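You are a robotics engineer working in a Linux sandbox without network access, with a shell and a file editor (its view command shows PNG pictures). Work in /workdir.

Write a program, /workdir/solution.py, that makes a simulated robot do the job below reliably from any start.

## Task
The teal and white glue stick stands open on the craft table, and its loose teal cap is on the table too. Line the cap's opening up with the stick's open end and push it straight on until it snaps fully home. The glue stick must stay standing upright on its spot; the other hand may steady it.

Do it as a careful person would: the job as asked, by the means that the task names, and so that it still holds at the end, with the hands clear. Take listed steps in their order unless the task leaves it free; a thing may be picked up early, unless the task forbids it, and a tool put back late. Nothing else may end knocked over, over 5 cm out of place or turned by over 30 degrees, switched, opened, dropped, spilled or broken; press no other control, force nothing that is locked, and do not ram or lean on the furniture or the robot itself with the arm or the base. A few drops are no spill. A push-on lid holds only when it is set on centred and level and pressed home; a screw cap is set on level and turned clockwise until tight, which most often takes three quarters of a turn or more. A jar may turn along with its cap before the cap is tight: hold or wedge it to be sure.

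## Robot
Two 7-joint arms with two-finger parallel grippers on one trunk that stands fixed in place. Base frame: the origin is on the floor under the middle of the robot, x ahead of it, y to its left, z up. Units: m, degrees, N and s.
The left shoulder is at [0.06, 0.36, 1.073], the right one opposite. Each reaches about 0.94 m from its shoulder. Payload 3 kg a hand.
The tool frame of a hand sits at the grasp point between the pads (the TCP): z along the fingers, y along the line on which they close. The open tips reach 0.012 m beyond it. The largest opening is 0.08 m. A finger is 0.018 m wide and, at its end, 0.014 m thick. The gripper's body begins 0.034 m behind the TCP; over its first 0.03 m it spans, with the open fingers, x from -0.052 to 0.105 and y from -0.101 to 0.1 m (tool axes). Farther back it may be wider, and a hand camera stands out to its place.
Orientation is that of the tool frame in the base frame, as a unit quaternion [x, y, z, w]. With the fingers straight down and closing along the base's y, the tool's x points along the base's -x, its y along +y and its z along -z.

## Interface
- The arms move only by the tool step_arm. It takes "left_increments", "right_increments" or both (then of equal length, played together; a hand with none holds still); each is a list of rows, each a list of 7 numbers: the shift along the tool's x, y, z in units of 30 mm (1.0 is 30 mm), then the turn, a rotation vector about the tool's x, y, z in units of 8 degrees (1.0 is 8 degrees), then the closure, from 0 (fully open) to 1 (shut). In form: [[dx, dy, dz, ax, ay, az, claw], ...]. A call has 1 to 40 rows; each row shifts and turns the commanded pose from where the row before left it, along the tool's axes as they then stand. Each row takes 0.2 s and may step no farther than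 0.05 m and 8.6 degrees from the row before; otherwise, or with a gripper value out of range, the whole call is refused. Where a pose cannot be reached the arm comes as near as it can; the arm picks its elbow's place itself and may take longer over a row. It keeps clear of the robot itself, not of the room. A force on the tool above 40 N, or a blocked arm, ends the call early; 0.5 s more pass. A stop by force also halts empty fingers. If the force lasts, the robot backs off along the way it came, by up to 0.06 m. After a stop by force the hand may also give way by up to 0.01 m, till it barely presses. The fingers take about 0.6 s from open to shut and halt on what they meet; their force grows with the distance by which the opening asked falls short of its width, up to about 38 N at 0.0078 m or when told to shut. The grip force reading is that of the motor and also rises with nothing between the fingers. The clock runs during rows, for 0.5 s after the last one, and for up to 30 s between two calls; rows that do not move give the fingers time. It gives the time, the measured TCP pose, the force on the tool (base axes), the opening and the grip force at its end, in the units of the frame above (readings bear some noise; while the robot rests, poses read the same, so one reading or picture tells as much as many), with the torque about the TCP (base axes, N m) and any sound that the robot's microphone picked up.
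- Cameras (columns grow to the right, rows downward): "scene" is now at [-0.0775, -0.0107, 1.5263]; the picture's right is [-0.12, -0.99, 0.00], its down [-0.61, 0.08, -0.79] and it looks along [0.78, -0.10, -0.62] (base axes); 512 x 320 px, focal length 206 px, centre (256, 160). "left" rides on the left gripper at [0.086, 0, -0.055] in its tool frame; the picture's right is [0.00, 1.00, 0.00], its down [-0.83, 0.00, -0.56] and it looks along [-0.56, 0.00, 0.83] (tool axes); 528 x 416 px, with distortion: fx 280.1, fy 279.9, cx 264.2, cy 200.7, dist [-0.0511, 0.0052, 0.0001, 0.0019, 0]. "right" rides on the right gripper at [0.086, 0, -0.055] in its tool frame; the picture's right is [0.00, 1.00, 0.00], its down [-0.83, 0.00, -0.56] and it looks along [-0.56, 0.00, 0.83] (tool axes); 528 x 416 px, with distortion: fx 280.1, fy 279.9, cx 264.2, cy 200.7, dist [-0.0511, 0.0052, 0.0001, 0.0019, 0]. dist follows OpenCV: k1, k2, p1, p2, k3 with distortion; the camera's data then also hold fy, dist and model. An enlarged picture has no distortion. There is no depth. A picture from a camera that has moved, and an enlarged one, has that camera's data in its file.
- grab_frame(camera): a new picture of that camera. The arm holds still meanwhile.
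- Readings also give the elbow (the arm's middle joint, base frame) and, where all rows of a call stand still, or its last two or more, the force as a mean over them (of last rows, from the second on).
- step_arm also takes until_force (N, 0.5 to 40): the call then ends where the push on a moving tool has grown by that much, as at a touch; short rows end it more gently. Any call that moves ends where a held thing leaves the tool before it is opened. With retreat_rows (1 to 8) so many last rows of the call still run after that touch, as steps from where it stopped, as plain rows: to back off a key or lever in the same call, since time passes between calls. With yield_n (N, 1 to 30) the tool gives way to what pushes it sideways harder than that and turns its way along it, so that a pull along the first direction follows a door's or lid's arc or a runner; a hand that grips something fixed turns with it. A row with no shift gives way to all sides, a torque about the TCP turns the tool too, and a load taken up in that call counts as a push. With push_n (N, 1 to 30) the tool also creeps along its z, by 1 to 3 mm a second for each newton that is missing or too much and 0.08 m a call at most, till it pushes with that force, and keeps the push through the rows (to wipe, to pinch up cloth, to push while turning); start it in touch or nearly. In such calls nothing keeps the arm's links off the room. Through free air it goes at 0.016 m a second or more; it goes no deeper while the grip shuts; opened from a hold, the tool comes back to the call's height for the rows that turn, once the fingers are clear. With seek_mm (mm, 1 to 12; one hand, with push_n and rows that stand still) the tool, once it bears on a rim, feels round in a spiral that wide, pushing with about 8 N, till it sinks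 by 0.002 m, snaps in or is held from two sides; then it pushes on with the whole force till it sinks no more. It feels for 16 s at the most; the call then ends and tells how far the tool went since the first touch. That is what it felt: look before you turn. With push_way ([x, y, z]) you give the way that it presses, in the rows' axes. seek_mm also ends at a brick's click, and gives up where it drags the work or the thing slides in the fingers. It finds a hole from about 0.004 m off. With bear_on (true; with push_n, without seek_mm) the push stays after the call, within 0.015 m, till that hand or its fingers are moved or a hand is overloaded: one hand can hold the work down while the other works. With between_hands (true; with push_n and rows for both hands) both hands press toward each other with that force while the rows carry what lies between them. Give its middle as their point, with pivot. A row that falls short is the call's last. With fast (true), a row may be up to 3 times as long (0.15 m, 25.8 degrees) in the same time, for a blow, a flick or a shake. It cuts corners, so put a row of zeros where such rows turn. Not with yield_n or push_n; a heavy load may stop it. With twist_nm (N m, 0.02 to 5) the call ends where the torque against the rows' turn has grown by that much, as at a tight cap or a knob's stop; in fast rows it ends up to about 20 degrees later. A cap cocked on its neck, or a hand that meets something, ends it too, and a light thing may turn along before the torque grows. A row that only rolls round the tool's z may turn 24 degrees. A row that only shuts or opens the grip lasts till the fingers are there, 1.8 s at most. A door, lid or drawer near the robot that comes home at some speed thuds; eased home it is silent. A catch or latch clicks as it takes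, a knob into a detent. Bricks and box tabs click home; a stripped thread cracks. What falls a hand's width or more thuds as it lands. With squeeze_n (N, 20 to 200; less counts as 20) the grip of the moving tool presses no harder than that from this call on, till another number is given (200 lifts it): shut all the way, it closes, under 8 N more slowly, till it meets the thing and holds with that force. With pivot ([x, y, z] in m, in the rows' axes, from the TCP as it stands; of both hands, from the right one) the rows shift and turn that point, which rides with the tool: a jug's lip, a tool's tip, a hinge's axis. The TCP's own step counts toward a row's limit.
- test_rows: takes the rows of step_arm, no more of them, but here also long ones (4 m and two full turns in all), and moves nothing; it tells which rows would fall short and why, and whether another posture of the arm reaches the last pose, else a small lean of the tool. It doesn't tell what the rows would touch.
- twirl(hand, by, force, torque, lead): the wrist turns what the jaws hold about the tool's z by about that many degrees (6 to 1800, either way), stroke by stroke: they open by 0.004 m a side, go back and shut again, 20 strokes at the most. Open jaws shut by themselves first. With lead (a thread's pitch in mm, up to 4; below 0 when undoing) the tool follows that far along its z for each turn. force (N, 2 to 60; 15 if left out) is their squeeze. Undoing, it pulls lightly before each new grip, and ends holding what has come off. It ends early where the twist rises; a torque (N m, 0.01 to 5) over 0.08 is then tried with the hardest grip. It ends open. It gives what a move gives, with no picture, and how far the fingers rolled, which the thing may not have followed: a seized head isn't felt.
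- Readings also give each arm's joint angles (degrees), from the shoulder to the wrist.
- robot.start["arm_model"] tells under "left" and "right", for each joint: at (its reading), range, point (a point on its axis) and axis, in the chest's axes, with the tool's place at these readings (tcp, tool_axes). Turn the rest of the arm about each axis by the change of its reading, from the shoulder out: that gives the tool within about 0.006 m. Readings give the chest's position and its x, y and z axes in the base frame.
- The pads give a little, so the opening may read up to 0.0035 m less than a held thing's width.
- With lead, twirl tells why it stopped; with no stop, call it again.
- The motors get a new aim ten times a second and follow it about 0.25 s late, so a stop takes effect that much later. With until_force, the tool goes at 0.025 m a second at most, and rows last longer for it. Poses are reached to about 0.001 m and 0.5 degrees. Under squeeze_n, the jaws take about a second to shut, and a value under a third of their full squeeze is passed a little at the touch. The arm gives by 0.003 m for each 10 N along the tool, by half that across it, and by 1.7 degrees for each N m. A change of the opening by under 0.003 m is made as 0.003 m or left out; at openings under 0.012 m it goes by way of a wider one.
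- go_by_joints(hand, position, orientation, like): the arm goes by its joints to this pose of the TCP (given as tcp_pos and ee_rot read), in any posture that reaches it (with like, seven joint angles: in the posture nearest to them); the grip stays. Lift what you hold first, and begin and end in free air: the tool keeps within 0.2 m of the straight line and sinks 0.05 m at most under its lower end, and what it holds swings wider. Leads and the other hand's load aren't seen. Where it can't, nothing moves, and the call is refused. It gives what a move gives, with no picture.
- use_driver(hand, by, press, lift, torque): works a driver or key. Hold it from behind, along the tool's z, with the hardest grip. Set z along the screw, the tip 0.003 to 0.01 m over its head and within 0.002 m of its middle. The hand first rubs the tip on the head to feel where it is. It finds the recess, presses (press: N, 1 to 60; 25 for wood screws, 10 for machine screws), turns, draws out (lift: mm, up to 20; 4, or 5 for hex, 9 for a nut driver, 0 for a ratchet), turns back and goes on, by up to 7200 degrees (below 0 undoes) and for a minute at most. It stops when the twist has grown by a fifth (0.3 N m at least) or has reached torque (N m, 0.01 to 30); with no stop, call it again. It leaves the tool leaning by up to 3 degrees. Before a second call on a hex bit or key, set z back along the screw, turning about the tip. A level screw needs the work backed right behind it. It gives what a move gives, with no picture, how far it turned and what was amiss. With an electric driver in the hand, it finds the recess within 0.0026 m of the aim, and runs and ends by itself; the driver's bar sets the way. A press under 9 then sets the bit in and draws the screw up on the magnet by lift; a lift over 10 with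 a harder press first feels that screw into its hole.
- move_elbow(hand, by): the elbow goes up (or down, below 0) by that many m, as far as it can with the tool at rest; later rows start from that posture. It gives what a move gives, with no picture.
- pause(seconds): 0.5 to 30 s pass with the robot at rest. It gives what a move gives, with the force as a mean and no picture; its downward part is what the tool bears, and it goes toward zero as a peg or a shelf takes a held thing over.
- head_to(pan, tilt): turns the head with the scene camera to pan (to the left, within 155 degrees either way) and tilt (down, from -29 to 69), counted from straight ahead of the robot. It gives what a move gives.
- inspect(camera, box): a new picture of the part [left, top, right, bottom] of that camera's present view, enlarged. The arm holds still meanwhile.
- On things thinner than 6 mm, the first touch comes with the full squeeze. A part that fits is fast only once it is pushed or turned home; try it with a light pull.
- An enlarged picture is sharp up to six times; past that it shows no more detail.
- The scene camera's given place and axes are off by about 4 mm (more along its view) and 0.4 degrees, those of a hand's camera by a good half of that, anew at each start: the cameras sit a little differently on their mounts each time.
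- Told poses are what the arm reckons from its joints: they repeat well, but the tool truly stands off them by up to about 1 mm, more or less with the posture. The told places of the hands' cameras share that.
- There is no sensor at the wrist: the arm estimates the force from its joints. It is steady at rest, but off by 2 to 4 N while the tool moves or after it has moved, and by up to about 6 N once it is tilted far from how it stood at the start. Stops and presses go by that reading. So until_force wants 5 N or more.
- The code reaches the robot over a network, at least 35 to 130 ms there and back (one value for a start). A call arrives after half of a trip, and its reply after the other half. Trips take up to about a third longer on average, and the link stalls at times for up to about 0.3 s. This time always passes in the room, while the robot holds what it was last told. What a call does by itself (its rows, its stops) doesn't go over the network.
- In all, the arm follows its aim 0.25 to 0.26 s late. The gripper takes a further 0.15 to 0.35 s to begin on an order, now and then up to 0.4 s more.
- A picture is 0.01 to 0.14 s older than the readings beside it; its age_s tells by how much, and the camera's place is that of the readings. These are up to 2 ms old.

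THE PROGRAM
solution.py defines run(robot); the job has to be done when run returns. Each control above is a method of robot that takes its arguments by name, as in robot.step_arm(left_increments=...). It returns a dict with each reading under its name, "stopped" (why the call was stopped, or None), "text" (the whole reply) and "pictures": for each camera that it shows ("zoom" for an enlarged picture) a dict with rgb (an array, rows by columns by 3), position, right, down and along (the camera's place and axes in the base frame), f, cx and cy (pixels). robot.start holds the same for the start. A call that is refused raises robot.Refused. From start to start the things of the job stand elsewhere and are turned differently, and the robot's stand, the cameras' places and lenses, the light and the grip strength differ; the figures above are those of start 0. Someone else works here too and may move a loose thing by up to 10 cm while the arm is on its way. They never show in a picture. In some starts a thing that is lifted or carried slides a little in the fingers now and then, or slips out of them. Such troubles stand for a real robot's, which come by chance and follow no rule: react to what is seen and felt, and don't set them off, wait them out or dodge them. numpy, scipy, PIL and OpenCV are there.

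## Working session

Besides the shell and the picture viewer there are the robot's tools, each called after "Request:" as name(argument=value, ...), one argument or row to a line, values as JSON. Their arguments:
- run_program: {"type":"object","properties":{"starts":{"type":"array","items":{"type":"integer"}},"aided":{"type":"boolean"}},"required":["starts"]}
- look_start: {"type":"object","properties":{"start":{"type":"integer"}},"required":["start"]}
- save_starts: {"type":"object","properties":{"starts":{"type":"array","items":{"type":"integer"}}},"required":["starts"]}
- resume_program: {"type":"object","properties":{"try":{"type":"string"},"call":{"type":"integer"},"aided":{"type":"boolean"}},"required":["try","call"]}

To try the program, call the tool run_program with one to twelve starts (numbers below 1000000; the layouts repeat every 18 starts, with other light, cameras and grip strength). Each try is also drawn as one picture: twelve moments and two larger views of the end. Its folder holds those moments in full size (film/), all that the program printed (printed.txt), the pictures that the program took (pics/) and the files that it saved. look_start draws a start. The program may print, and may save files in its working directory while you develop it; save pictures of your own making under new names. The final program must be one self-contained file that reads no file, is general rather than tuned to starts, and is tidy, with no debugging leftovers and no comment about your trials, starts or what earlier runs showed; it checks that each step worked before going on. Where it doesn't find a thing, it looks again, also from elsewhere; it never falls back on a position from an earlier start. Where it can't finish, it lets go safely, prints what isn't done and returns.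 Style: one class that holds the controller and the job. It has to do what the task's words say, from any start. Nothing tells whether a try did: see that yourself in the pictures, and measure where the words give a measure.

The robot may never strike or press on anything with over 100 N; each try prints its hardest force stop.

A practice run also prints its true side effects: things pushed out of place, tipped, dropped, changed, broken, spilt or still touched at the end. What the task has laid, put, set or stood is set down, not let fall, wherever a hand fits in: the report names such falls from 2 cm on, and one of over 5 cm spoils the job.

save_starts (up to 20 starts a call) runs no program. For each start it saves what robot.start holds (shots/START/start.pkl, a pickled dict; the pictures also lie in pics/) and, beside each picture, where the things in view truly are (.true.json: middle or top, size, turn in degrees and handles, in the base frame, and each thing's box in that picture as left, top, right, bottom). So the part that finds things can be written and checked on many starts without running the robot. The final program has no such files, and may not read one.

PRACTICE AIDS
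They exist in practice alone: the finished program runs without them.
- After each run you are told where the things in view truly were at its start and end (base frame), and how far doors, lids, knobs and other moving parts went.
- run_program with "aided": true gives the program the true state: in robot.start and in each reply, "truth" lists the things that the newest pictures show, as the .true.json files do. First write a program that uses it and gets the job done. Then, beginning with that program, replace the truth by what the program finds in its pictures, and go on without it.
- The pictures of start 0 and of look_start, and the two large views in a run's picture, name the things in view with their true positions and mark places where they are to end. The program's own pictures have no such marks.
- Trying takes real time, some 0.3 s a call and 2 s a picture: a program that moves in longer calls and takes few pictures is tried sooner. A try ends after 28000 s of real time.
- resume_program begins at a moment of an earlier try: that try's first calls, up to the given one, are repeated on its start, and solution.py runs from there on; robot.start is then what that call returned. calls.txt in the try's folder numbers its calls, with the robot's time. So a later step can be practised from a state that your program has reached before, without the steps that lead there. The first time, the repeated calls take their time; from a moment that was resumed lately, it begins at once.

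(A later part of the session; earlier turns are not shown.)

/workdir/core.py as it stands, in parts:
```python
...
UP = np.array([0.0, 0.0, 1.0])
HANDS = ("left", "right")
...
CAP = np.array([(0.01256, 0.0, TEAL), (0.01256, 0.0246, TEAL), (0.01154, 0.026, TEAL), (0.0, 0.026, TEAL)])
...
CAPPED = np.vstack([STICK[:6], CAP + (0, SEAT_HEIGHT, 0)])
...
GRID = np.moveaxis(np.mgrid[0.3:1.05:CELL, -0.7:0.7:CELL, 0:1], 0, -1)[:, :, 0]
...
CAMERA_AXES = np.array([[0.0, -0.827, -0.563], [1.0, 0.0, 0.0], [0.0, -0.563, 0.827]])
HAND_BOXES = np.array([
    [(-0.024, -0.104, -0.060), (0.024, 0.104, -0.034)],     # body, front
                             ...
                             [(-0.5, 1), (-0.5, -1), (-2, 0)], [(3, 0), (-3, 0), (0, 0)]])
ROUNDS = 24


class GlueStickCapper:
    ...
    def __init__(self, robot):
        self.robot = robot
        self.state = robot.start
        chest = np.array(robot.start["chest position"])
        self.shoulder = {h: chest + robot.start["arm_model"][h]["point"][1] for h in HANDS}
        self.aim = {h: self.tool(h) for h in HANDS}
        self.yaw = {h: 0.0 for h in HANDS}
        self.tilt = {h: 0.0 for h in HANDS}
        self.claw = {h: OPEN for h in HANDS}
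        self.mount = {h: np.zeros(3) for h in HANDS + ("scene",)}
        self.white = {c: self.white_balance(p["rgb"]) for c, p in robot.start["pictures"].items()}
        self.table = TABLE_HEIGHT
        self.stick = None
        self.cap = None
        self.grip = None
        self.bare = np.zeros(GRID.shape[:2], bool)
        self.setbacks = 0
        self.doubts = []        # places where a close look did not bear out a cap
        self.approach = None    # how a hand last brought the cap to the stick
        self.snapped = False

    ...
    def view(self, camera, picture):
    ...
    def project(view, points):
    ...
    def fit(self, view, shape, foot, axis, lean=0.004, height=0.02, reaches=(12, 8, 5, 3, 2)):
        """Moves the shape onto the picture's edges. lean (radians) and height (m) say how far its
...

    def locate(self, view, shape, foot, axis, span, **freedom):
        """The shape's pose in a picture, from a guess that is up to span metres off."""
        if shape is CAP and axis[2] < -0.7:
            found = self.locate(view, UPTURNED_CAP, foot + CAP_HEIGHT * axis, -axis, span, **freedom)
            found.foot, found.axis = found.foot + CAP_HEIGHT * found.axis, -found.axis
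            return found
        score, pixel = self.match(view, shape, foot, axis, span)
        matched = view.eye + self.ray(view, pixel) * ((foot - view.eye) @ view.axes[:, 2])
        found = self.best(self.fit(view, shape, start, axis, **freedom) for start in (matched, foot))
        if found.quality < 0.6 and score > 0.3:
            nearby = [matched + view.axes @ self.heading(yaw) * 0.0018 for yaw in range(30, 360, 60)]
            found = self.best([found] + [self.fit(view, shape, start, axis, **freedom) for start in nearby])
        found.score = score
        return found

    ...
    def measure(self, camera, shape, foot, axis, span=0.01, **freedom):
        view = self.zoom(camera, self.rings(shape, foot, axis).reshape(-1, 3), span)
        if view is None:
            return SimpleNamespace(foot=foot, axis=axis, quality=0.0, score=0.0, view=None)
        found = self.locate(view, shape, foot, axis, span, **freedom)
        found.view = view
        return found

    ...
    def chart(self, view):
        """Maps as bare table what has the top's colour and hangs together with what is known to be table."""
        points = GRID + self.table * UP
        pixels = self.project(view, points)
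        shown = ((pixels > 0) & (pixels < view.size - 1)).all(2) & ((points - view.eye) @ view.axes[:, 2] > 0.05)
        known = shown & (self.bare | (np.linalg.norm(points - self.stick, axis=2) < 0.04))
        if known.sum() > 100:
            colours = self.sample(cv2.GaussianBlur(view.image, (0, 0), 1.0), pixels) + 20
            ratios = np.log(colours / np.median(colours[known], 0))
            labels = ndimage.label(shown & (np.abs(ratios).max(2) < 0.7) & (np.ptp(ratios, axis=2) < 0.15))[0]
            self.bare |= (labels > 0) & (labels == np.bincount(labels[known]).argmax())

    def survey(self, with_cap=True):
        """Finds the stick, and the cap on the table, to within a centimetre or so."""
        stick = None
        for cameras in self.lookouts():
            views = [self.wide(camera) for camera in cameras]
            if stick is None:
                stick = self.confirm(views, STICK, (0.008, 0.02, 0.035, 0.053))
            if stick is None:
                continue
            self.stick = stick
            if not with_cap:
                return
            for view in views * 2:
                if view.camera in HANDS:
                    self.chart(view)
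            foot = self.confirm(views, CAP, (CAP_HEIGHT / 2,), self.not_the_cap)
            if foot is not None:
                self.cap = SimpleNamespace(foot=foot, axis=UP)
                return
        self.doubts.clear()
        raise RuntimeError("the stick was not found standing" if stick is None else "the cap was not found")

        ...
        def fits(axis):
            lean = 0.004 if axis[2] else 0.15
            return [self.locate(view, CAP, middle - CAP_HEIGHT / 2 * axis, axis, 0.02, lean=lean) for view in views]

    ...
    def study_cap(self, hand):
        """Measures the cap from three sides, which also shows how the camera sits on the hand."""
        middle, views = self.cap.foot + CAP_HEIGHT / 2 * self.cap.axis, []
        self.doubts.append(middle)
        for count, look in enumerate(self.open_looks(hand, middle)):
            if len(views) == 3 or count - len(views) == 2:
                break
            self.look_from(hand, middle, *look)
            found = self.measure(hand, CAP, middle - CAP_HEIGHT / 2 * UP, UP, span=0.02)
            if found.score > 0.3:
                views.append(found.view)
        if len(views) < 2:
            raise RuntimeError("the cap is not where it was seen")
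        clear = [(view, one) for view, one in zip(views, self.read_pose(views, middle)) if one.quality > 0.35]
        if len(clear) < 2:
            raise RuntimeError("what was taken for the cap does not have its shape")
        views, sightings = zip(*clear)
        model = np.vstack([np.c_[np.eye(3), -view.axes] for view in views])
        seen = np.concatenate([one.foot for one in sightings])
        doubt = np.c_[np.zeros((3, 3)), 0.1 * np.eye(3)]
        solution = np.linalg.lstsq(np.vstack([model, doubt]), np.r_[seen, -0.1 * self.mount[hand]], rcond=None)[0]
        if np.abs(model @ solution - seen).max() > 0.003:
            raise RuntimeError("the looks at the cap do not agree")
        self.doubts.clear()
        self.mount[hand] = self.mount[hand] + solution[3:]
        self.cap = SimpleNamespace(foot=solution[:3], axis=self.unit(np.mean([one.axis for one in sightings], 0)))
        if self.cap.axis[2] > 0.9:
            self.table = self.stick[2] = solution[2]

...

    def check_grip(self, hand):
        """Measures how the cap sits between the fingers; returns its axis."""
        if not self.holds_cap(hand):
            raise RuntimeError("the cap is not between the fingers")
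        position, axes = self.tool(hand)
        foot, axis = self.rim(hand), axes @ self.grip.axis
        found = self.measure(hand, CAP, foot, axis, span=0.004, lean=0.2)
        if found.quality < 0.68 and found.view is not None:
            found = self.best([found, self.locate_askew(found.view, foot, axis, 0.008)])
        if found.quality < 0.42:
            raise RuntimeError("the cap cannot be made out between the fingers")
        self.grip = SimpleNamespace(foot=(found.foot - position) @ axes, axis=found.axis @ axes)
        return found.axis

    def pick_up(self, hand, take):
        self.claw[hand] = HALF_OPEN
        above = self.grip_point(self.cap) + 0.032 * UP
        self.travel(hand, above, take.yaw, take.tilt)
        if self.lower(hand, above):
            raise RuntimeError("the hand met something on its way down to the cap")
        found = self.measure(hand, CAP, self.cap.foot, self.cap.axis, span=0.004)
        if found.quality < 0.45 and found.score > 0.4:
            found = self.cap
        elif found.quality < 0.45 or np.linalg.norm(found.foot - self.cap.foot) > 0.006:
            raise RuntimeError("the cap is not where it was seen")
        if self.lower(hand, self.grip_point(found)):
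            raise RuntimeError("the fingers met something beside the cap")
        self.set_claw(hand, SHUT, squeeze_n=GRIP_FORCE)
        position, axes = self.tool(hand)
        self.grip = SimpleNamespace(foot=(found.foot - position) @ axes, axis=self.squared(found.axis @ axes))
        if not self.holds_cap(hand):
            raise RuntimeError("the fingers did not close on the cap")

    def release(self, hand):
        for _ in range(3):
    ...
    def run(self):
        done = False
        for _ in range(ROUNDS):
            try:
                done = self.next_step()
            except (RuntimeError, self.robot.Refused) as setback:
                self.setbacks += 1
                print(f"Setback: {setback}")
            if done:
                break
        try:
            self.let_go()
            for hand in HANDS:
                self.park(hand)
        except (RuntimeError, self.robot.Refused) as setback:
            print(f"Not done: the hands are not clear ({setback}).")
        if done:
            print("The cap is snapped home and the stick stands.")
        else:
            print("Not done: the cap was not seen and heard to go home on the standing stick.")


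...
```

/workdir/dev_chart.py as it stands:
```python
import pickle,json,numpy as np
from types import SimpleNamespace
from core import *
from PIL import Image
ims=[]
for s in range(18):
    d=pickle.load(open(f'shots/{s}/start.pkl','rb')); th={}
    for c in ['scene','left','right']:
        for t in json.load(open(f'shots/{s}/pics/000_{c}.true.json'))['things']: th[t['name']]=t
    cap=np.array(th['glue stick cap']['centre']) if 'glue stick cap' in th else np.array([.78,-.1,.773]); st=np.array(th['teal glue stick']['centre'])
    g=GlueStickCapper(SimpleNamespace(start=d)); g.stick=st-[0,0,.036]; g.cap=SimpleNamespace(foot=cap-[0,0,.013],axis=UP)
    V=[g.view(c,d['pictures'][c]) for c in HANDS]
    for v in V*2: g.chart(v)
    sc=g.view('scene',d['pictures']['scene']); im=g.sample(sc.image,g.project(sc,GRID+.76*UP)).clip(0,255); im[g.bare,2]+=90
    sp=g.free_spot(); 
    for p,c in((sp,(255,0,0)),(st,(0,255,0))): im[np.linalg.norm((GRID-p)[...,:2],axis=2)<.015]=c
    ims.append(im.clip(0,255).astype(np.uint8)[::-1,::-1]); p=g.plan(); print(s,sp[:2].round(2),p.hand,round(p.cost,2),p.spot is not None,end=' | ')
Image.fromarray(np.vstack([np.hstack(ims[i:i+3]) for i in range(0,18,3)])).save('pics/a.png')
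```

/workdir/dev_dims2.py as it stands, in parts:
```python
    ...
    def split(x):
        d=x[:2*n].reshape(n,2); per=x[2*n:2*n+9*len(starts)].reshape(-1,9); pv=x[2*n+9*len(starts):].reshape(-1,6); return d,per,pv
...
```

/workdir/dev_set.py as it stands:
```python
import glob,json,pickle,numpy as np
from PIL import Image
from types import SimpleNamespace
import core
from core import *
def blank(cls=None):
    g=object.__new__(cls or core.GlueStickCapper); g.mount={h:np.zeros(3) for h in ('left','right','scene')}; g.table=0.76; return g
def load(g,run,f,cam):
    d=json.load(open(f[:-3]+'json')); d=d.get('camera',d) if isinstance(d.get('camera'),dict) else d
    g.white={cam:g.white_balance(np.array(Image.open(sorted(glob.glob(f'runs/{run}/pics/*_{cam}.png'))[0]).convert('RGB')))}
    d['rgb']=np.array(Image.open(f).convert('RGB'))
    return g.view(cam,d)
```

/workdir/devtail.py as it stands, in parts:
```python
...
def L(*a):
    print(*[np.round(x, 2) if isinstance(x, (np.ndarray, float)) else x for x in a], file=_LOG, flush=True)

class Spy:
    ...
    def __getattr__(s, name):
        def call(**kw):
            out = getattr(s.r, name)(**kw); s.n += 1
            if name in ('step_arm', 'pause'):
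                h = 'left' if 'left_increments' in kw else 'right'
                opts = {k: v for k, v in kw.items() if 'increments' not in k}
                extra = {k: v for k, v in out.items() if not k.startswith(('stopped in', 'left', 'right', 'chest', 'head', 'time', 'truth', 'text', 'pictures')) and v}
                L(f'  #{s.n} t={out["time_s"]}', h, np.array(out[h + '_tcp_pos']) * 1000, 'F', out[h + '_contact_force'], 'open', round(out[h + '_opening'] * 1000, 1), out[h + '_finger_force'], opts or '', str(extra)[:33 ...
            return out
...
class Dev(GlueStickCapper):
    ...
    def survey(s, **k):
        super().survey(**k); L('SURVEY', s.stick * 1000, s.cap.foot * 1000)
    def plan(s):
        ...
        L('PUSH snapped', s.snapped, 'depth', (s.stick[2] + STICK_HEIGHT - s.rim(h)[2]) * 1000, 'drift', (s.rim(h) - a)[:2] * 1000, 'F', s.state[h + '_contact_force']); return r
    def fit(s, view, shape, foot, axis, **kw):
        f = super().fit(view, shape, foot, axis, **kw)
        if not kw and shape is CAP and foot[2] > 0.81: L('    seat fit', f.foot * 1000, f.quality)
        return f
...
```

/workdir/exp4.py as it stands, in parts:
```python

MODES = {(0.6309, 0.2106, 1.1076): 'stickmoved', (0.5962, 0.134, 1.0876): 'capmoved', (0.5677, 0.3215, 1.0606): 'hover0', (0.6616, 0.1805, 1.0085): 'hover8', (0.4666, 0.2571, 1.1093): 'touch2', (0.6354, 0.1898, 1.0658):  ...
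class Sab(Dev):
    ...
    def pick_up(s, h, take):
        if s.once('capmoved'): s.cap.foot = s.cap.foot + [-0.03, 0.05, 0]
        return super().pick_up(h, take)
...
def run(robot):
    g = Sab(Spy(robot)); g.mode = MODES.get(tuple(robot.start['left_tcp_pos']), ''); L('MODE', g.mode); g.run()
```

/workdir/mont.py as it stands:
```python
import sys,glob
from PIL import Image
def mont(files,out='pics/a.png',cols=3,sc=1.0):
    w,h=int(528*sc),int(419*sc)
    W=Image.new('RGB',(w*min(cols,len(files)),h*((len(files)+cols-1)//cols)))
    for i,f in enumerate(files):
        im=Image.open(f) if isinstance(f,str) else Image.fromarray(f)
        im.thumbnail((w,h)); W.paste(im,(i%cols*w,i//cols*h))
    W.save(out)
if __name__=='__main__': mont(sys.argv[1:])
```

View /workdir/pics/a.png

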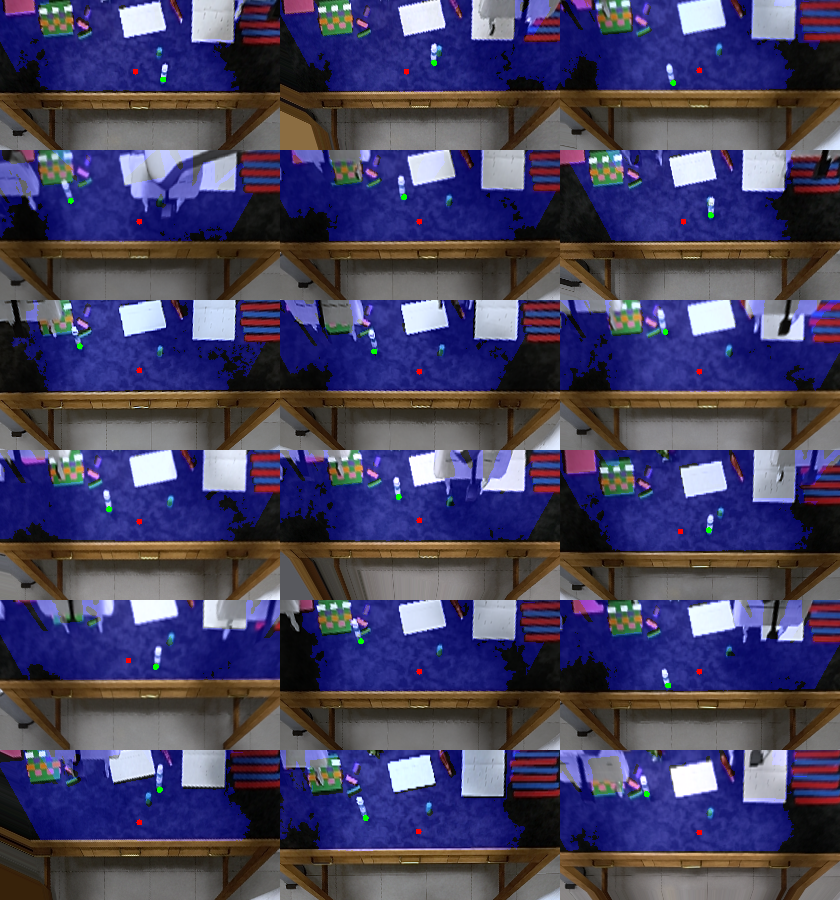

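```bash
cd /workdir && python3 - <<'E'
s=open('devtail.py').read()
i=s.index("    def locate("); j=s.index("    def survey")
s=s[:i]+'''    def measure(s, cam, shape, foot, axis, **kw):
        f = super().measure(cam, shape, foot, axis, **kw)
        L(f'    #{s.robot.n} fit', 'cap' if shape is CAP else 'stick', (f.foot * 1000).round(1).tolist(), 'axis', (f.axis * 57.3).round(1).tolist(), 'q', f.quality, 'score', f.score)
        if f.view is not None:
            v = f.view; s.fits.append((s.robot.n, v.camera, v.eye, v.axes, v.focal, v.centre, len(shape), foot, axis, f.foot, f.axis, f.quality))
            _pickle.dump(s.fits, open('fits.pkl', 'wb'))
        return f
    def read_pose(s, views, middle):
        r = super().read_pose(views, middle); L('    pose q', [round(float(x.quality), 2) for x in r]); return r
'''+s[j:]
i=s.index("    def fit(s,"); j=s.index("    def check_grip")
s=s[:i]+s[j:]
s=s.replace("np.array(out[h + '_tcp_pos']) * 1000","(np.array(out[h + '_tcp_pos']) * 1000).round(1).tolist()").replace("str(extra)[:330]","str(extra)[:110]")
s=s.replace("super().survey(**k); L('SURVEY', s.stick * 1000, s.cap.foot * 1000)","super().survey(**k); L('SURVEY', (s.stick * 1000).round().tolist(), (s.cap.foot * 1000).round().tolist())")
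open('devtail.py','w').write(s)
import pickle
modes={3:'in',1:'capmoved',5:'hover8',11:'touch2',14:'hover15',16:'hover4',7:'touch5',9:'hover10'}
tab={tuple(pickle.load(open(f'shots/{s}/start.pkl','rb'))['left_tcp_pos']):m for s,m in modes.items()}
e=open('exp4.py').read().split('\n'); e[1]='ROUNDS = 12; MODES = %r'%tab
open('exp4.py','w').write('\n'.join(e).replace('[-0.03, 0.05, 0]','[-0.01, -0.06, 0]'))
E
cat > ev.sh <<'E'
for d in runs/$1*; do echo "== ${d##*start}"; grep -E 'MODE|SURVEY|STUDY|PLAN|CAPPED|SETBACK|PUSH|PECK' $d/log.txt | python3 -c "
import sys,re
out=[]
for l in sys.stdin:
    l=re.sub(r'\s+',' ',l.strip())
    if l.startswith('SURVEY'): continue
    if l.startswith('STUDY'):
        v=[float(x) for x in re.findall(r'-?\d+\.?\d*(?:e[-+]\d+)?',l)]; out.append('cap(%.0f,%.0f,%s)'%(v[3],v[4],'up' if v[8]>.9 else 'down' if v[8]<-.9 else 'lie'))
    elif l.startswith('PLAN'):
        t=l.split(); p='%s%s %s/%s%s'%(t[1][0].upper(),t[2],t[4],t[5][:-2],'>put' if 'put' in l else '')
        if out and out[-1].startswith('cap('): out.append(p)
    elif l.startswith('PECK'): out.append(l.split()[-1])
    elif l.startswith('PUSH'): out.append('push:'+l.split()[2]+' '+l.split()[4])
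    elif l.startswith('SETBACK'): out.append('!SLIP' if 'left the tool' in l else '!'+l[22:70].rstrip(chr(39)+')'))
    else: out.append(l.replace('None None None','no'))
print(' | '.join(out)[:900])"; done
E
cat core.py devtail.py exp4.py > solution.py; python3 -c "import ast;ast.parse(open('solution.py').read())"
```

```text
(no output)
```

Request:
run_program(
  starts=[1,3,5,7,9,11,14,16],
)

```text
start 1: the program ran to its end; ended at 85 s after 67 calls; force stops 0; side effects: none; picture: runs/013_start1/film.png
truly, at the start (base frame, m): teal glue stick middle [0.733, -0.073, 0.796], turned 22.0 degrees; teal glue stick knob middle [0.733, -0.073, 0.767], turned to -0.0 degrees (shut 0.0, open 540.0); lamp head middle [0.934, 0.357, 1.208], turned to 0.0 degrees (shut 0.0, open 45.0); glue stick cap middle [0.78, -0.1, 0.773], turned -90.0 degrees
truly, at the end (base frame, m): teal glue stick middle [0.733, -0.073, 0.796], turned 22.0 degrees
truly, parts that move: teal glue stick knob turns from 0 (shut) to 540 (open) degrees: -0 at the start, -0 to -0 on the way, -0 at the end; lamp head turns from 0 (shut) to 45 (open) degrees: 0 at the start, 0 to 0 on the way, 0 at the end; middle table drawer slides from 0 (shut) to 320 (open) mm: 0 at the start, 0 to 0 on the way, 0 at the end; right table drawer slides from 0 (shut) to 320 (open) mm: 0 at the start, 0 to 0 on the way, 0 at the end
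Setback: the cap is not where it was seen
The cap is snapped home and the stick stands.

start 3: the program ran to its end; ended at 71 s after 52 calls; force stops 0; side effects: none; picture: runs/013_start3/film.png
truly, at the start (base frame, m): teal glue stick middle [0.794, 0.344, 0.796], turned -89.0 degrees; glue stick cap middle [0.78, -0.1, 0.773], turned -90.0 degrees; teal glue stick knob middle [0.794, 0.344, 0.767], turned to -0.0 degrees (shut 0.0, open 540.0)
truly, at the end (base frame, m): teal glue stick middle [0.794, 0.344, 0.796], turned -89.0 degrees; glue stick cap middle [0.794, 0.344, 0.836], turned -61.0 degrees; teal glue stick knob middle [0.794, 0.344, 0.767], turned to -0.0 degrees (shut 0.0, open 540.0)
truly, parts that move: teal glue stick knob turns from 0 (shut) to 540 (open) degrees: -0 at the start, -0 to -0 on the way, -0 at the end; middle table drawer slides from 0 (shut) to 320 (open) mm: 0 at the start, 0 to 0 on the way, 0 at the end; right table drawer slides from 0 (shut) to 320 (open) mm: 0 at the start, 0 to 0 on the way, 0 at the end; left table drawer slides from 0 (shut) to 320 (open) mm: -0 at the start, -0 to -0 on the way, -0 at the end; lamp head turns from 0 (shut) to 45 (open) degrees: 0 at the start, 0 to 0 on the way, 0 at the end
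Setback: test drop
The cap is snapped home and the stick stands.

start 5: the program ran to its end; ended at 151 s after 103 calls; force stops 0; side effects: none; picture: runs/013_start5/film.png
truly, at the start (base frame, m): teal glue stick middle [0.722, -0.057, 0.796], turned -135.0 degrees; teal glue stick knob middle [0.722, -0.057, 0.767], turned to -0.0 degrees (shut 0.0, open 540.0); glue stick cap middle [0.78, -0.05, 0.773], turned -90.0 degrees; green paper offcut middle [0.885, 0.325, 0.761], its own corners [[0.865, 0.354, 0.761], [0.895, 0.291, 0.762], [0.906, 0.296, 0.762], [0.876, 0.359, 0.761]], 100% lying open; middle table drawer middle [0.77, 0.05, 0.66], slid to 0.0 (shut 0.0, open 0.32); pink paper offcut middle [0.935, 0.335, 0.761], its own corners [[0.941, 0.363, 0.761], [0.913, 0.316, 0.761], [0.93, 0.306, 0.761], [0.957, 0.354, 0.761]], 100% lying open; lamp head middle [0.934, 0.407, 1.208], turned to 0.0 degrees (shut 0.0, open 45.0); folded white sheet middle [0.964, 0.038, 0.762], its own corners [[1.017, 0.151, 0.76], [1.057, -0.053, 0.76], [1.056, -0.054, 0.761], [1.013, 0.152, 0.761]], 52% lying open; purple paper offcut middle [0.995, 0.312, 0.761], its own corners [[0.971, 0.311, 0.761], [1.013, 0.295, 0.762], [1.019, 0.312, 0.762], [0.977, 0.328, 0.761]], 100% lying open
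truly, at the end (base frame, m): teal glue stick middle [0.722, -0.057, 0.796], turned -135.0 degrees
truly, parts that move: teal glue stick knob turns from 0 (shut) to 540 (open) degrees: -0 at the start, -0 to -0 on the way, -0 at the end; middle table drawer slides from 0 (shut) to 320 (open) mm: 0 at the start, 0 to 0 on the way, 0 at the end; lamp head turns from 0 (shut) to 45 (open) degrees: 0 at the start, 0 to 0 on the way, 0 at the end; right table drawer slides from 0 (shut) to 320 (open) mm: 0 at the start, 0 to 0 on the way, 0 at the end
Setback: test drop
The cap is snapped home and the stick stands.

start 7: the program ran to its end; ended at 108 s after 78 calls; force stops 0; side effects: none; picture: runs/013_start7/film.png
truly, at the start (base frame, m): teal glue stick middle [0.79, 0.226, 0.796], turned -160.0 degrees; glue stick cap middle [0.78, -0.1, 0.773], turned -90.0 degrees; teal glue stick knob middle [0.79, 0.226, 0.767], turned to -0.0 degrees (shut 0.0, open 540.0); middle table drawer middle [0.77, 0.0, 0.66], slid to 0.0 (shut 0.0, open 0.32); folded white sheet middle [0.964, -0.012, 0.762], its own corners [[1.017, 0.101, 0.76], [1.057, -0.102, 0.76], [1.056, -0.104, 0.761], [1.013, 0.102, 0.761]], 52% lying open; green paper offcut middle [0.885, 0.275, 0.761], its own corners [[0.865, 0.304, 0.761], [0.895, 0.241, 0.762], [0.905, 0.246, 0.762], [0.876, 0.309, 0.761]], 100% lying open; red mechanical pencil middle [1.004, -0.187, 0.764], turned 114.0 degrees; lamp head middle [0.934, 0.357, 1.208], turned to 0.0 degrees (shut 0.0, open 45.0)
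truly, at the end (base frame, m): teal glue stick middle [0.788, 0.228, 0.796], turned -162.0 degrees; glue stick cap middle [0.788, 0.228, 0.836], turned -75.0 degrees; teal glue stick knob middle [0.788, 0.228, 0.767], turned to -0.0 degrees (shut 0.0, open 540.0)
truly, parts that move: teal glue stick knob turns from 0 (shut) to 540 (open) degrees: -0 at the start, -0 to -0 on the way, -0 at the end; middle table drawer slides from 0 (shut) to 320 (open) mm: 0 at the start, 0 to 0 on the way, 0 at the end; lamp head turns from 0 (shut) to 45 (open) degrees: 0 at the start, 0 to 0 on the way, 0 at the end; right table drawer slides from 0 (shut) to 320 (open) mm: 0 at the start, 0 to 0 on the way, 0 at the end; left table drawer slides from 0 (shut) to 320 (open) mm: -0 at the start, -0 to -0 on the way, -0 at the end
Setback: test drop
The cap is snapped home and the stick stands.

start 9: the program ran to its end; ended at 95 s after 73 calls; force stops 0; side effects: none; picture: runs/013_start9/film.png
truly, at the start (base frame, m): teal glue stick middle [0.751, 0.152, 0.796], turned 75.0 degrees; glue stick cap middle [0.78, -0.15, 0.773], turned -90.0 degrees
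truly, at the end (base frame, m): teal glue stick middle [0.751, 0.152, 0.796], turned 74.0 degrees; glue stick cap middle [0.751, 0.152, 0.836], turned -71.0 degrees
truly, parts that move: middle table drawer slides from 0 (shut) to 320 (open) mm: 0 at the start, 0 to 0 on the way, 0 at the end; teal glue stick knob turns from 0 (shut) to 540 (open) degrees: -0 at the start, -0 to -0 on the way, -0 at the end; right table drawer slides from 0 (shut) to 320 (open) mm: 0 at the start, 0 to 0 on the way, 0 at the end; left table drawer slides from 0 (shut) to 320 (open) mm: -0 at the start, -0 to -0 on the way, -0 at the end; lamp head turns from 0 (shut) to 45 (open) degrees: 0 at the start, 0 to 0 on the way, 0 at the end
Setback: test drop
The cap is snapped home and the stick stands.

start 11: the program ran to its end; ended at 104 s after 82 calls; force stops 0; side effects: none; picture: runs/013_start11/film.png
truly, at the start (base frame, m): teal glue stick middle [0.646, -0.046, 0.796], turned 165.0 degrees; lamp head middle [0.884, 0.357, 1.208], turned to 0.0 degrees (shut 0.0, open 45.0); glue stick cap middle [0.73, -0.1, 0.773], turned -90.0 degrees; green paper offcut middle [0.835, 0.275, 0.761], its own corners [[0.815, 0.304, 0.761], [0.845, 0.241, 0.762], [0.855, 0.246, 0.762], [0.826, 0.309, 0.761]], 100% lying open; teal glue stick knob middle [0.646, -0.046, 0.767], turned to -0.0 degrees (shut 0.0, open 540.0); pink paper offcut middle [0.885, 0.285, 0.761], its own corners [[0.891, 0.313, 0.761], [0.863, 0.266, 0.761], [0.88, 0.256, 0.761], [0.907, 0.304, 0.761]], 100% lying open; purple paper offcut middle [0.945, 0.262, 0.761], its own corners [[0.921, 0.261, 0.761], [0.963, 0.246, 0.762], [0.969, 0.263, 0.762], [0.927, 0.278, 0.761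]], 100% lying open; right table drawer middle [0.72, -0.49, 0.66], slid to 0.0 (shut 0.0, open 0.32); pink woven strip middle [0.875, 0.415, 0.76], its own corners [[0.854, 0.495, 0.76], [0.871, 0.333, 0.76], [0.896, 0.336, 0.76], [0.879, 0.497, 0.76]], 100% lying open
truly, at the end (base frame, m): teal glue stick middle [0.646, -0.045, 0.796], turned 165.0 degrees; glue stick cap middle [0.646, -0.045, 0.836], turned -70.0 degrees; lamp head middle [0.884, 0.357, 1.208], turned to 0.0 degrees (shut 0.0, open 45.0)
truly, parts that move: lamp head turns from 0 (shut) to 45 (open) degrees: 0 at the start, 0 to 0 on the way, 0 at the end; teal glue stick knob turns from 0 (shut) to 540 (open) degrees: -0 at the start, -0 to -0 on the way, -0 at the end; right table drawer slides from 0 (shut) to 320 (open) mm: 0 at the start, 0 to 0 on the way, 0 at the end; middle table drawer slides from 0 (shut) to 320 (open) mm: 0 at the start, 0 to 0 on the way, 0 at the end; left table drawer slides from 0 (shut) to 320 (open) mm: -0 at the start, -0 to -0 on the way, -0 at the end; pencil button slides from 0 (shut) to 2 (open) mm: -0 at the start, -0 to -0 on the way, -0 at the end
Setback: test drop
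Setback: the right hand was stopped on its way: stopped in row 10 (right hand): the held thing left the tool; the commanded pose is now the measured one
The cap is snapped home and the stick stands.

start 14: the program ran to its end; ended at 267 s after 185 calls; force stops 0; side effects: none; picture: runs/013_start14/film.png
truly, at the start (base frame, m): teal glue stick middle [0.62, 0.156, 0.796], turned 73.0 degrees; teal glue stick knob middle [0.62, 0.156, 0.767], turned to -0.0 degrees (shut 0.0, open 540.0); glue stick cap middle [0.78, -0.15, 0.773], turned -90.0 degrees; lamp head middle [0.934, 0.307, 1.208], turned to 0.0 degrees (shut 0.0, open 45.0)
truly, at the end (base frame, m): teal glue stick middle [0.62, 0.156, 0.796], turned 74.0 degrees; glue stick cap middle [0.62, 0.156, 0.836], turned -100.0 degrees; teal glue stick knob middle [0.62, 0.156, 0.767], turned to -0.0 degrees (shut 0.0, open 540.0)
truly, parts that move: teal glue stick knob turns from 0 (shut) to 540 (open) degrees: -0 at the start, -0 to -0 on the way, -0 at the end; lamp head turns from 0 (shut) to 45 (open) degrees: 0 at the start, 0 to 0 on the way, 0 at the end; middle table drawer slides from 0 (shut) to 320 (open) mm: 0 at the start, 0 to 0 on the way, 0 at the end; right table drawer slides from 0 (shut) to 320 (open) mm: 0 at the start, 0 to 0 on the way, 0 at the end; left table drawer slides from 0 (shut) to 320 (open) mm: -0 at the start, -0 to -0 on the way, -0 at the end
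Setback: test drop
Setback: the left hand was stopped on its way: stopped in row 5 (left hand): the held thing left the tool; the commanded pose is now the measured one
Setback: the cap is not where it was seen
The cap is snapped home and the stick stands.

start 16: the program ran to its end; ended at 498 s after 338 calls; force stops 0; side effects: glue/cap tipped; glue/cap on the floor; picture: runs/013_start16/film.png
truly, at the start (base frame, m): teal glue stick middle [0.707, 0.269, 0.796], turned -83.0 degrees; teal glue stick knob middle [0.707, 0.269, 0.767], turned to -0.0 degrees (shut 0.0, open 540.0); glue stick cap middle [0.73, -0.05, 0.773], turned -90.0 degrees; lamp head middle [0.884, 0.407, 1.208], turned to 0.0 degrees (shut 0.0, open 45.0); green paper offcut middle [0.835, 0.325, 0.761], its own corners [[0.815, 0.354, 0.761], [0.845, 0.291, 0.762], [0.856, 0.296, 0.762], [0.826, 0.359, 0.761]], 100% lying open
truly, at the end (base frame, m): teal glue stick middle [0.707, 0.269, 0.796], turned -83.0 degrees; teal glue stick knob middle [0.707, 0.269, 0.767], turned to -0.0 degrees (shut 0.0, open 540.0); lamp head middle [0.884, 0.407, 1.208], turned to 0.0 degrees (shut 0.0, open 45.0)
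truly, parts that move: teal glue stick knob turns from 0 (shut) to 540 (open) degrees: -0 at the start, -0 to -0 on the way, -0 at the end; lamp head turns from 0 (shut) to 45 (open) degrees: 0 at the start, 0 to 0 on the way, 0 at the end; middle table drawer slides from 0 (shut) to 320 (open) mm: 0 at the start, 0 to 0 on the way, 0 at the end; right table drawer slides from 0 (shut) to 320 (open) mm: 0 at the start, 0 to 0 on the way, 0 at the end; left table drawer slides from 0 (shut) to 320 (open) mm: -0 at the start, -0 to -0 on the way, -0 at the end
Setback: the left hand was stopped on its way: stopped in row 4 (left hand): the held thing left the tool; the commanded pose is now the measured one
Setback: the left hand was stopped on its way: stopped in row 5 (left hand): the held thing left the tool; the commanded pose is now the measured one
Setback: test drop
Setback: the left hand was stopped on its way: stopped in row 4 (left hand): the held thing left the tool; the commanded pose is now the measured one
Setback: the left hand was stopped on its way: stopped in row 5 (left hand): the held thing left the tool; the commanded pose is now the measured one
Setback: the left hand was stopped on its way: stopped in row 16 (left hand): the held thing left the tool; the commanded pose is now the measured one
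Setback: the left hand was stopped on its way: stopped in row 15 (left hand): the held thing left the tool; the commanded pose is now the measured one
Setback: the cap was not found
Setback: the cap was not found
Setback: the cap was not found
Setback: the cap was not found
Setback: the cap was not found
Not done: the cap was not seen and heard to go home on the standing stick.
```

```bash
cd /workdir && bash ev.sh 013
```

```text
== 1
MODE capmoved | cap(779,-100,up) | R1.98 0/-5 | !the cap is not where it was seen | cap(779,-99,up) | R1.94 110/25 | IN | push:True 9.69 | CAPPED [-0.6, -0.3, 62.9] [0.0, 0.0] 0.94
== 11
MODE touch2 | cap(730,-100,up) | R0.18 11/10 | !test drop | !SLIP | CAPPED no | cap(631,63,up) | L0.0 -28/0 | IN | push:True 9.29 | CAPPED [-0.5, 0.5, 63.0] [0.0, -0.0] 0.97
== 14
MODE hover15 | cap(780,-150,up) | R0.0 16/10 | !test drop | CAPPED no | cap(642,220,down) | L13.27 -54/30>put | !SLIP | cap(643,220,down) | L13.25 -53/30>put | cap(687,-12,lie) | L2.87 61/-45>put | !the cap is not where it was seen | cap(700,11,lie) | L2.96 -120/-45>put | cap(689,1,up) | L0.0 -30/10 | IN | push:True 9.45 | CAPPED [-0.8, 0.1, 62.9] [-0.0, -0.0] 0.96
== 16
MODE hover4 | cap(730,-50,up) | L0.0 -31/10 | !SLIP | CAPPED no | cap(731,-45,up) | L0.0 -31/20 | !SLIP | CAPPED no | cap(732,-46,up) | L0.25 -31/5 | !test drop | CAPPED no | cap(781,297,down) | L12.89 -95/30>put | !SLIP | cap(786,296,down) | L12.89 -95/30>put | !SLIP | cap(808,299,lie) | L11.47 85/-20>put | !SLIP | cap(679,157,lie) | L8.26 -77/30>put | !SLIP | !the cap was not found | !the cap was not found | !the cap was not found | !the cap was not found | !the cap was not found
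== 3
MODE in | cap(781,-100,up) | L1.07 -33/30 | IN | !test drop | CAPPED [1.4, -0.2, 62.5] [-0.0, -0.0] 0.65 | push:True 11.07 | CAPPED [-0.6, -0.2, 63.0] [0.0, -0.0] 0.74
== 5
MODE hover8 | cap(780,-50,up) | R2.13 33/0 | !test drop | CAPPED no | cap(790,22,lie) | L7.43 34/30>put | cap(689,80,up) | L0.0 -24/20 | IN | push:True 9.46 | CAPPED [-0.4, 0.4, 63.0] [0.0, -0.0] 0.98
== 7
MODE touch5 | cap(780,-100,up) | L1.06 -33/30 | !test drop | CAPPED no | cap(682,8,up) | L0.0 -30/20 | IN | push:True 9.36 | CAPPED [-0.2, -0.2, 62.9] [0.0, -0.0] 0.92
== 9
MODE hover10 | cap(780,-150,up) | R1.0 16/30 | !test drop | CAPPED no | cap(742,263,up) | L0.12 -18/20 | IN | push:True 9.42 | CAPPED [-1.1, 0.5, 63.1] [0.0, 0.0] 0.87
```

```bash
cd /workdir && grep -B2 'SETBACK.*left the tool' runs/013_start16/log.txt | grep -v SETBACK | cut -c1-150; grep -E 'STUDY|put' runs/013_start16/log.txt | tail -4; grep -h GRIP runs/013_start{11,14,16}/log.txt; echo; grep -A12 'SETBACK.*test' runs/013_start11/log.txt | cut -c1-130 | head -3; grep -B12 -m1 'SETBACK.*left the' runs/013_start11/log.txt | cut -c1-130; grep -B7 'SETBACK.*not where' runs/013_start14/log.txt | cut -c1-140
```

```text
  #17 t=22.4 left [729.9, -49.8, 778.1] F [-1.1, 2.4, -2.2] open 25.1 29.5 {'squeeze_n': 30} 
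  #18 t=23.8 left [726.5, -18.1, 802.8] F [1.6, 1.9, -0.6] open 0.0 18.1  {'stopped': 'stopped in row 4 (left hand): the held thing left the tool; the
--
  #43 t=58.1 left [731.0, -45.9, 778.9] F [0.7, 2.6, 1.5] open 24.8 29.9 {'squeeze_n': 30} 
  #44 t=59.5 left [728.3, -9.2, 803.7] F [0.9, 4.3, -1.0] open 0.0 23.2  {'stopped': 'stopped in row 5 (left hand): the held thing left the tool; the 
--
  #105 t=151.0 left [781.2, 295.9, 778.4] F [-1.0, 3.6, 1.4] open 25.4 30.2 {'squeeze_n': 30} 
  #106 t=152.2 left [781.3, 296.3, 855.1] F [-1.3, 4.0, -2.6] open 0.0 15.5  {'stopped': 'stopped in row 4 (left hand): the held thing left the tool; 
--
  #127 t=184.5 left [786.4, 296.0, 778.7] F [-0.9, 3.8, 0.7] open 25.4 29.6 {'squeeze_n': 30} 
  #128 t=186.2 left [779.6, 288.2, 865.3] F [-1.6, 0.6, 0.8] open 0.0 24.1  {'stopped': 'stopped in row 5 (left hand): the held thing left the tool; t
--
  #149 t=218.1 left [825.1, 298.7, 778.3] F [-0.6, 2.4, 1.0] open 26.2 30.4 {'squeeze_n': 30} 
  #150 t=221.8 left [651.2, 149.1, 820.8] F [-2.9, -0.8, -0.5] open 0.0 21.2  {'stopped': 'stopped in row 16 (left hand): the held thing left the tool
--
  #172 t=253.4 left [669.4, 173.2, 778.4] F [-1.4, 2.2, 0.3] open 24.8 29.6 {'squeeze_n': 30} 
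  #173 t=256.9 left [519.3, 36.3, 803.9] F [0.6, 2.8, -3.3] open 0.0 23.1  {'stopped': 'stopped in row 15 (left hand): the held thing left the tool; t
STUDY mount [ 1.39  0.53 -4.52] [807.61 298.55 773.31] [ 1.    0.01 -0.02]
PLAN left 11.47 take 85 -20.0 ('put', -41, -45.0, array([0.48, 0.  , 0.76]))
STUDY mount [ 0.5   0.77 -4.9 ] [678.98 157.24 773.1 ] [-0.51  0.86 -0.  ]
PLAN left 8.26 take -77 30.0 ('put', -41, -45.0, array([0.48, 0.  , 0.76]))
GRIP change [-0.15  0.54  0.22] [ 0.28  0.1  -0.05]
GRIP change [ 0.27  0.04 -0.77] [ 0.16 -0.01 -0.  ]
GRIP change [-0.74 -0.27 -1.1 ] [ 0.14 -0.06 -0.02]
GRIP change [-0.31 -0.51 -0.61] [-0.18  0.68  0.04]
GRIP change [-0.08  1.38  0.17] [ 0.08  0.32 -0.01]

SETBACK RuntimeError('test drop')
  #25 t=30.1 right [645.7, -45.0, 854.5] F [0.6, -0.7, 2.4] open 25.4 29.2  
  #26 t=32.6 right [639.8, 94.7, 807.5] F [2.9, -0.9, 0.6] open 0.0 15.4  {'stopped': 'stopped in row 10 (right hand): the held th
  #18 t=20.6 right [728.8, -99.9, 779.6] F [2.1, -2.7, 2.7] open 41.9 0.1 {'until_force': 9} 
  #19 t=22.3 right [728.8, -100.0, 779.6] F [2.0, -2.6, 2.4] open 25.1 28.6 {'squeeze_n': 30} 
  #20 t=25.1 right [645.5, -45.5, 877.8] F [2.0, -1.0, 1.7] open 25.1 28.6  
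    #21 fit cap [646.0, -44.9, 858.1] axis [-0.2, -0.1, 57.3] q 0.81 score 0.83
GRIP change [-0.15  0.54  0.22] [ 0.28  0.1  -0.05]
    #22 fit stick [645.9, -45.7, 759.9] axis [-0.3, -0.2, 57.3] q 0.83 score 0.87
SABOTAGE touch2
  #23 t=27.2 right [646.8, -45.1, 853.7] F [0.6, -1.0, 3.1] open 25.1 29.1  
  #24 t=28.9 right [645.6, -45.2, 853.6] F [0.8, -0.6, 2.3] open 41.3 0.1  
SETBACK RuntimeError('test drop')
  #25 t=30.1 right [645.7, -45.0, 854.5] F [0.6, -0.7, 2.4] open 25.4 29.2  
  #26 t=32.6 right [639.8, 94.7, 807.5] F [2.9, -0.9, 0.6] open 0.0 15.4  {'stopped': 'stopped in row 10 (right hand): the held th
SETBACK RuntimeError('the right hand was stopped on its way: stopped in row 10 (right hand): the held thing left the tool; the com
STUDY mount [ 0.51  5.26 -3.87] [687.28 -11.83 778.01] [0.5  0.87 0.01]
  #98 t=144.9 left [620.2, 158.2, 874.9] F [1.2, -1.5, -2.1] open 42.1 0.2  
    #99 fit stick [622.4, 155.5, 765.6] axis [-0.2, -0.1, 57.3] q 0.85 score 0.89
PLAN left 2.87 take 61 -45.0 ('put', -30, 30.0, array([0.695, 0.   , 0.761]))
  #100 t=149.3 left [698.0, 5.5, 875.0] F [1.5, -1.0, 0.2] open 42.1 0.0  
  #101 t=152.7 left [695.9, 4.1, 810.7] F [1.2, -1.1, 0.4] open 42.1 0.2 {'until_force': 9} 
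    #102 fit cap [689.5, -6.9, 775.0] axis [28.7, 49.6, 0.8] q 0.84 score 0.85
SETBACK RuntimeError('the cap is not where it was seen')
```

```bash
cd /workdir && cat > dev_leak.py <<'E'
from dev_set import *
from mont import mont
run='013_start16'; g=blank(); g.stick=np.array([.707,.269,.76]); g.bare=np.zeros(GRID.shape[:2],bool); ims=[]
for f in sorted(glob.glob(f'runs/{run}/pics/*_left.png')+glob.glob(f'runs/{run}/pics/*_right.png'))[:20]:
    cam=f.split('_')[-1][:-4]; v=load(g,run,f,cam); before=g.bare.copy(); g.chart(v)
    n=(g.bare&(GRID[...,0]<0.5)).sum(); print(f.split('/')[-1],n,end='; ')
    if n and not ims:
        im=v.image.clip(0,255).astype(np.uint8); ims.append(im.copy())
        for p in g.project(v,GRID[g.bare&~before]+.76*UP): cv2.circle(im,tuple(p.round().astype(int).tolist()),1,(0,0,255),-1)
        ims.append(im)
mont(ims)
E
python3 dev_leak.py
```

```text
000_left.png 0; 000_right.png 0; 001_left.png 0; 002_right.png 0; 034_left.png 0; 035_right.png 0; 065_left.png 0; 066_right.png 0; 101_left.png 0; 102_right.png 0; 108_left.png 713; 131_left.png 4337; 132_right.png 4337; 156_left.png 4634; 157_right.png 4634; 180_left.png 4634; 181_right.png 4634; 205_left.png 4634; 206_right.png 4634; 209_left.png 4634; 
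```

View /workdir/pics/a.png

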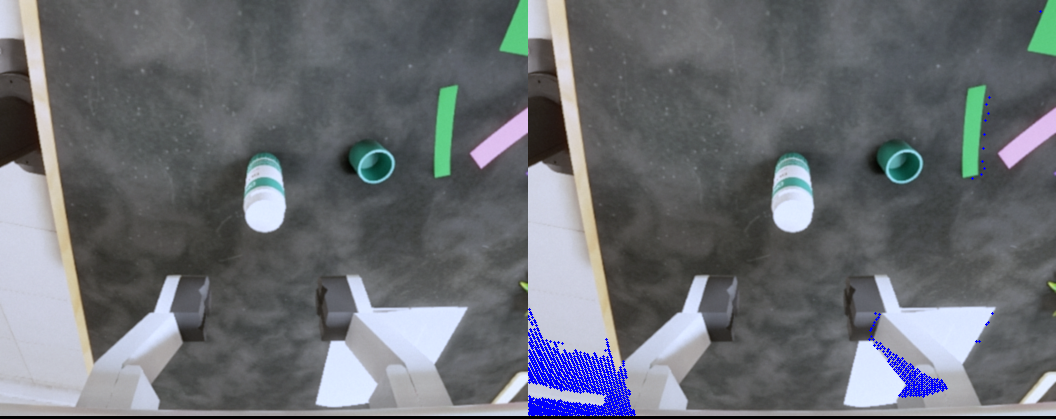

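```bash
cd /workdir && python3 - <<'E'
s=open('core.py').read()
def rep(a,b):
    global s
    assert s.count(a)==1,(s.count(a),a)
    s=s.replace(a,b)
rep('''        shown = ((pixels > 0) & (pixels < view.size - 1)).all(2) & ((points - view.eye) @ view.axes[:, 2] > 0.05)
''','''        shown = ((pixels > 0) & (pixels < (view.size - 1) * (1, FINGERS_FROM))).all(2)
        shown &= (points - view.eye) @ view.axes[:, 2] > 0.05
''')
rep('''HAND_BOXES = np.array([''','''FINGERS_FROM = 0.62     # the share of the hand camera's picture that lies above the fingers
HAND_BOXES = np.array([''')
rep('''                if view.camera in HANDS:
                    self.chart(view)''','''                if view.camera in HANDS and self.grip is None:
                    self.chart(view)''')
rep('''        doubt = np.c_[np.zeros((3, 3)), 0.1 * np.eye(3)]
        solution = np.linalg.lstsq(np.vstack([model, doubt]), np.r_[seen, -0.1 * self.mount[hand]], rcond=None)[0]
''','''        prior = np.c_[np.zeros((3, 3)), np.eye(3)] * (1.0 if self.mount[hand].any() else 0.1)
        solution = np.linalg.lstsq(np.vstack([model, prior]), np.r_[seen, 0, 0, 0], rcond=None)[0]
''')
rep("ROUNDS = 24\n","ROUNDS, IDLE_ROUNDS = 40, 7     # the most rounds in all, and in a row without getting hold of the cap\n")
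rep('''        self.setbacks = 0
''','''        self.setbacks = 0
        self.idle_rounds = 0
''')
rep('''            raise RuntimeError("the fingers did not close on the cap")
''','''            raise RuntimeError("the fingers did not close on the cap")
        self.idle_rounds = 0
''')
rep('''        for _ in range(ROUNDS):
            try:
''','''        for _ in range(ROUNDS):
            self.idle_rounds += 1
            try:
''')
rep('''            if done:
                break
''','''            if done or self.idle_rounds >= IDLE_ROUNDS:
                break
''')
open('core.py','w').write(s)
E
python3 dev_chart.py | tr '|' '\n' | awk '{printf "%s%s%s ", $2,$3,$4}'; echo; python3 dev_leak.py 2>&1 | head -1 | cut -c1-400; cat core.py devtail.py > solution.py
```

```text
[0.690.02]right [0.690.07]right [0.70.] [0.78-0.1 [0.690.] [0.690.08]right [0.70.] [0.690.]  
000_left.png 0; 000_right.png 0; 001_left.png 0; 002_right.png 0; 034_left.png 0; 035_right.png 0; 065_left.png 0; 066_right.png 0; 101_left.png 0; 102_right.png 0; 108_left.png 0; 131_left.png 792; 132_right.png 792; 156_left.png 843; 157_right.png 843; 180_left.png 843; 181_right.png 843; 205_left.png 843; 206_right.png 843; 209_left.png 843; Traceback (most recent call last):
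  File "/workdir/dev_chart.py", line 17, in <module>
    ims.append(im.clip(0,255).astype(np.uint8)[::-1,::-1]); p=g.plan(); print(s,sp[:2].round(2),p.hand,round(p.cost,2),p.spot is not None,end=' | ')
                                                              ~~~~~~^^
  File "/workdir/core.py", line 787, in plan
    raise RuntimeError("no hand can bring the cap to the stick")
RuntimeError: no hand can bring the cap to the stick
```

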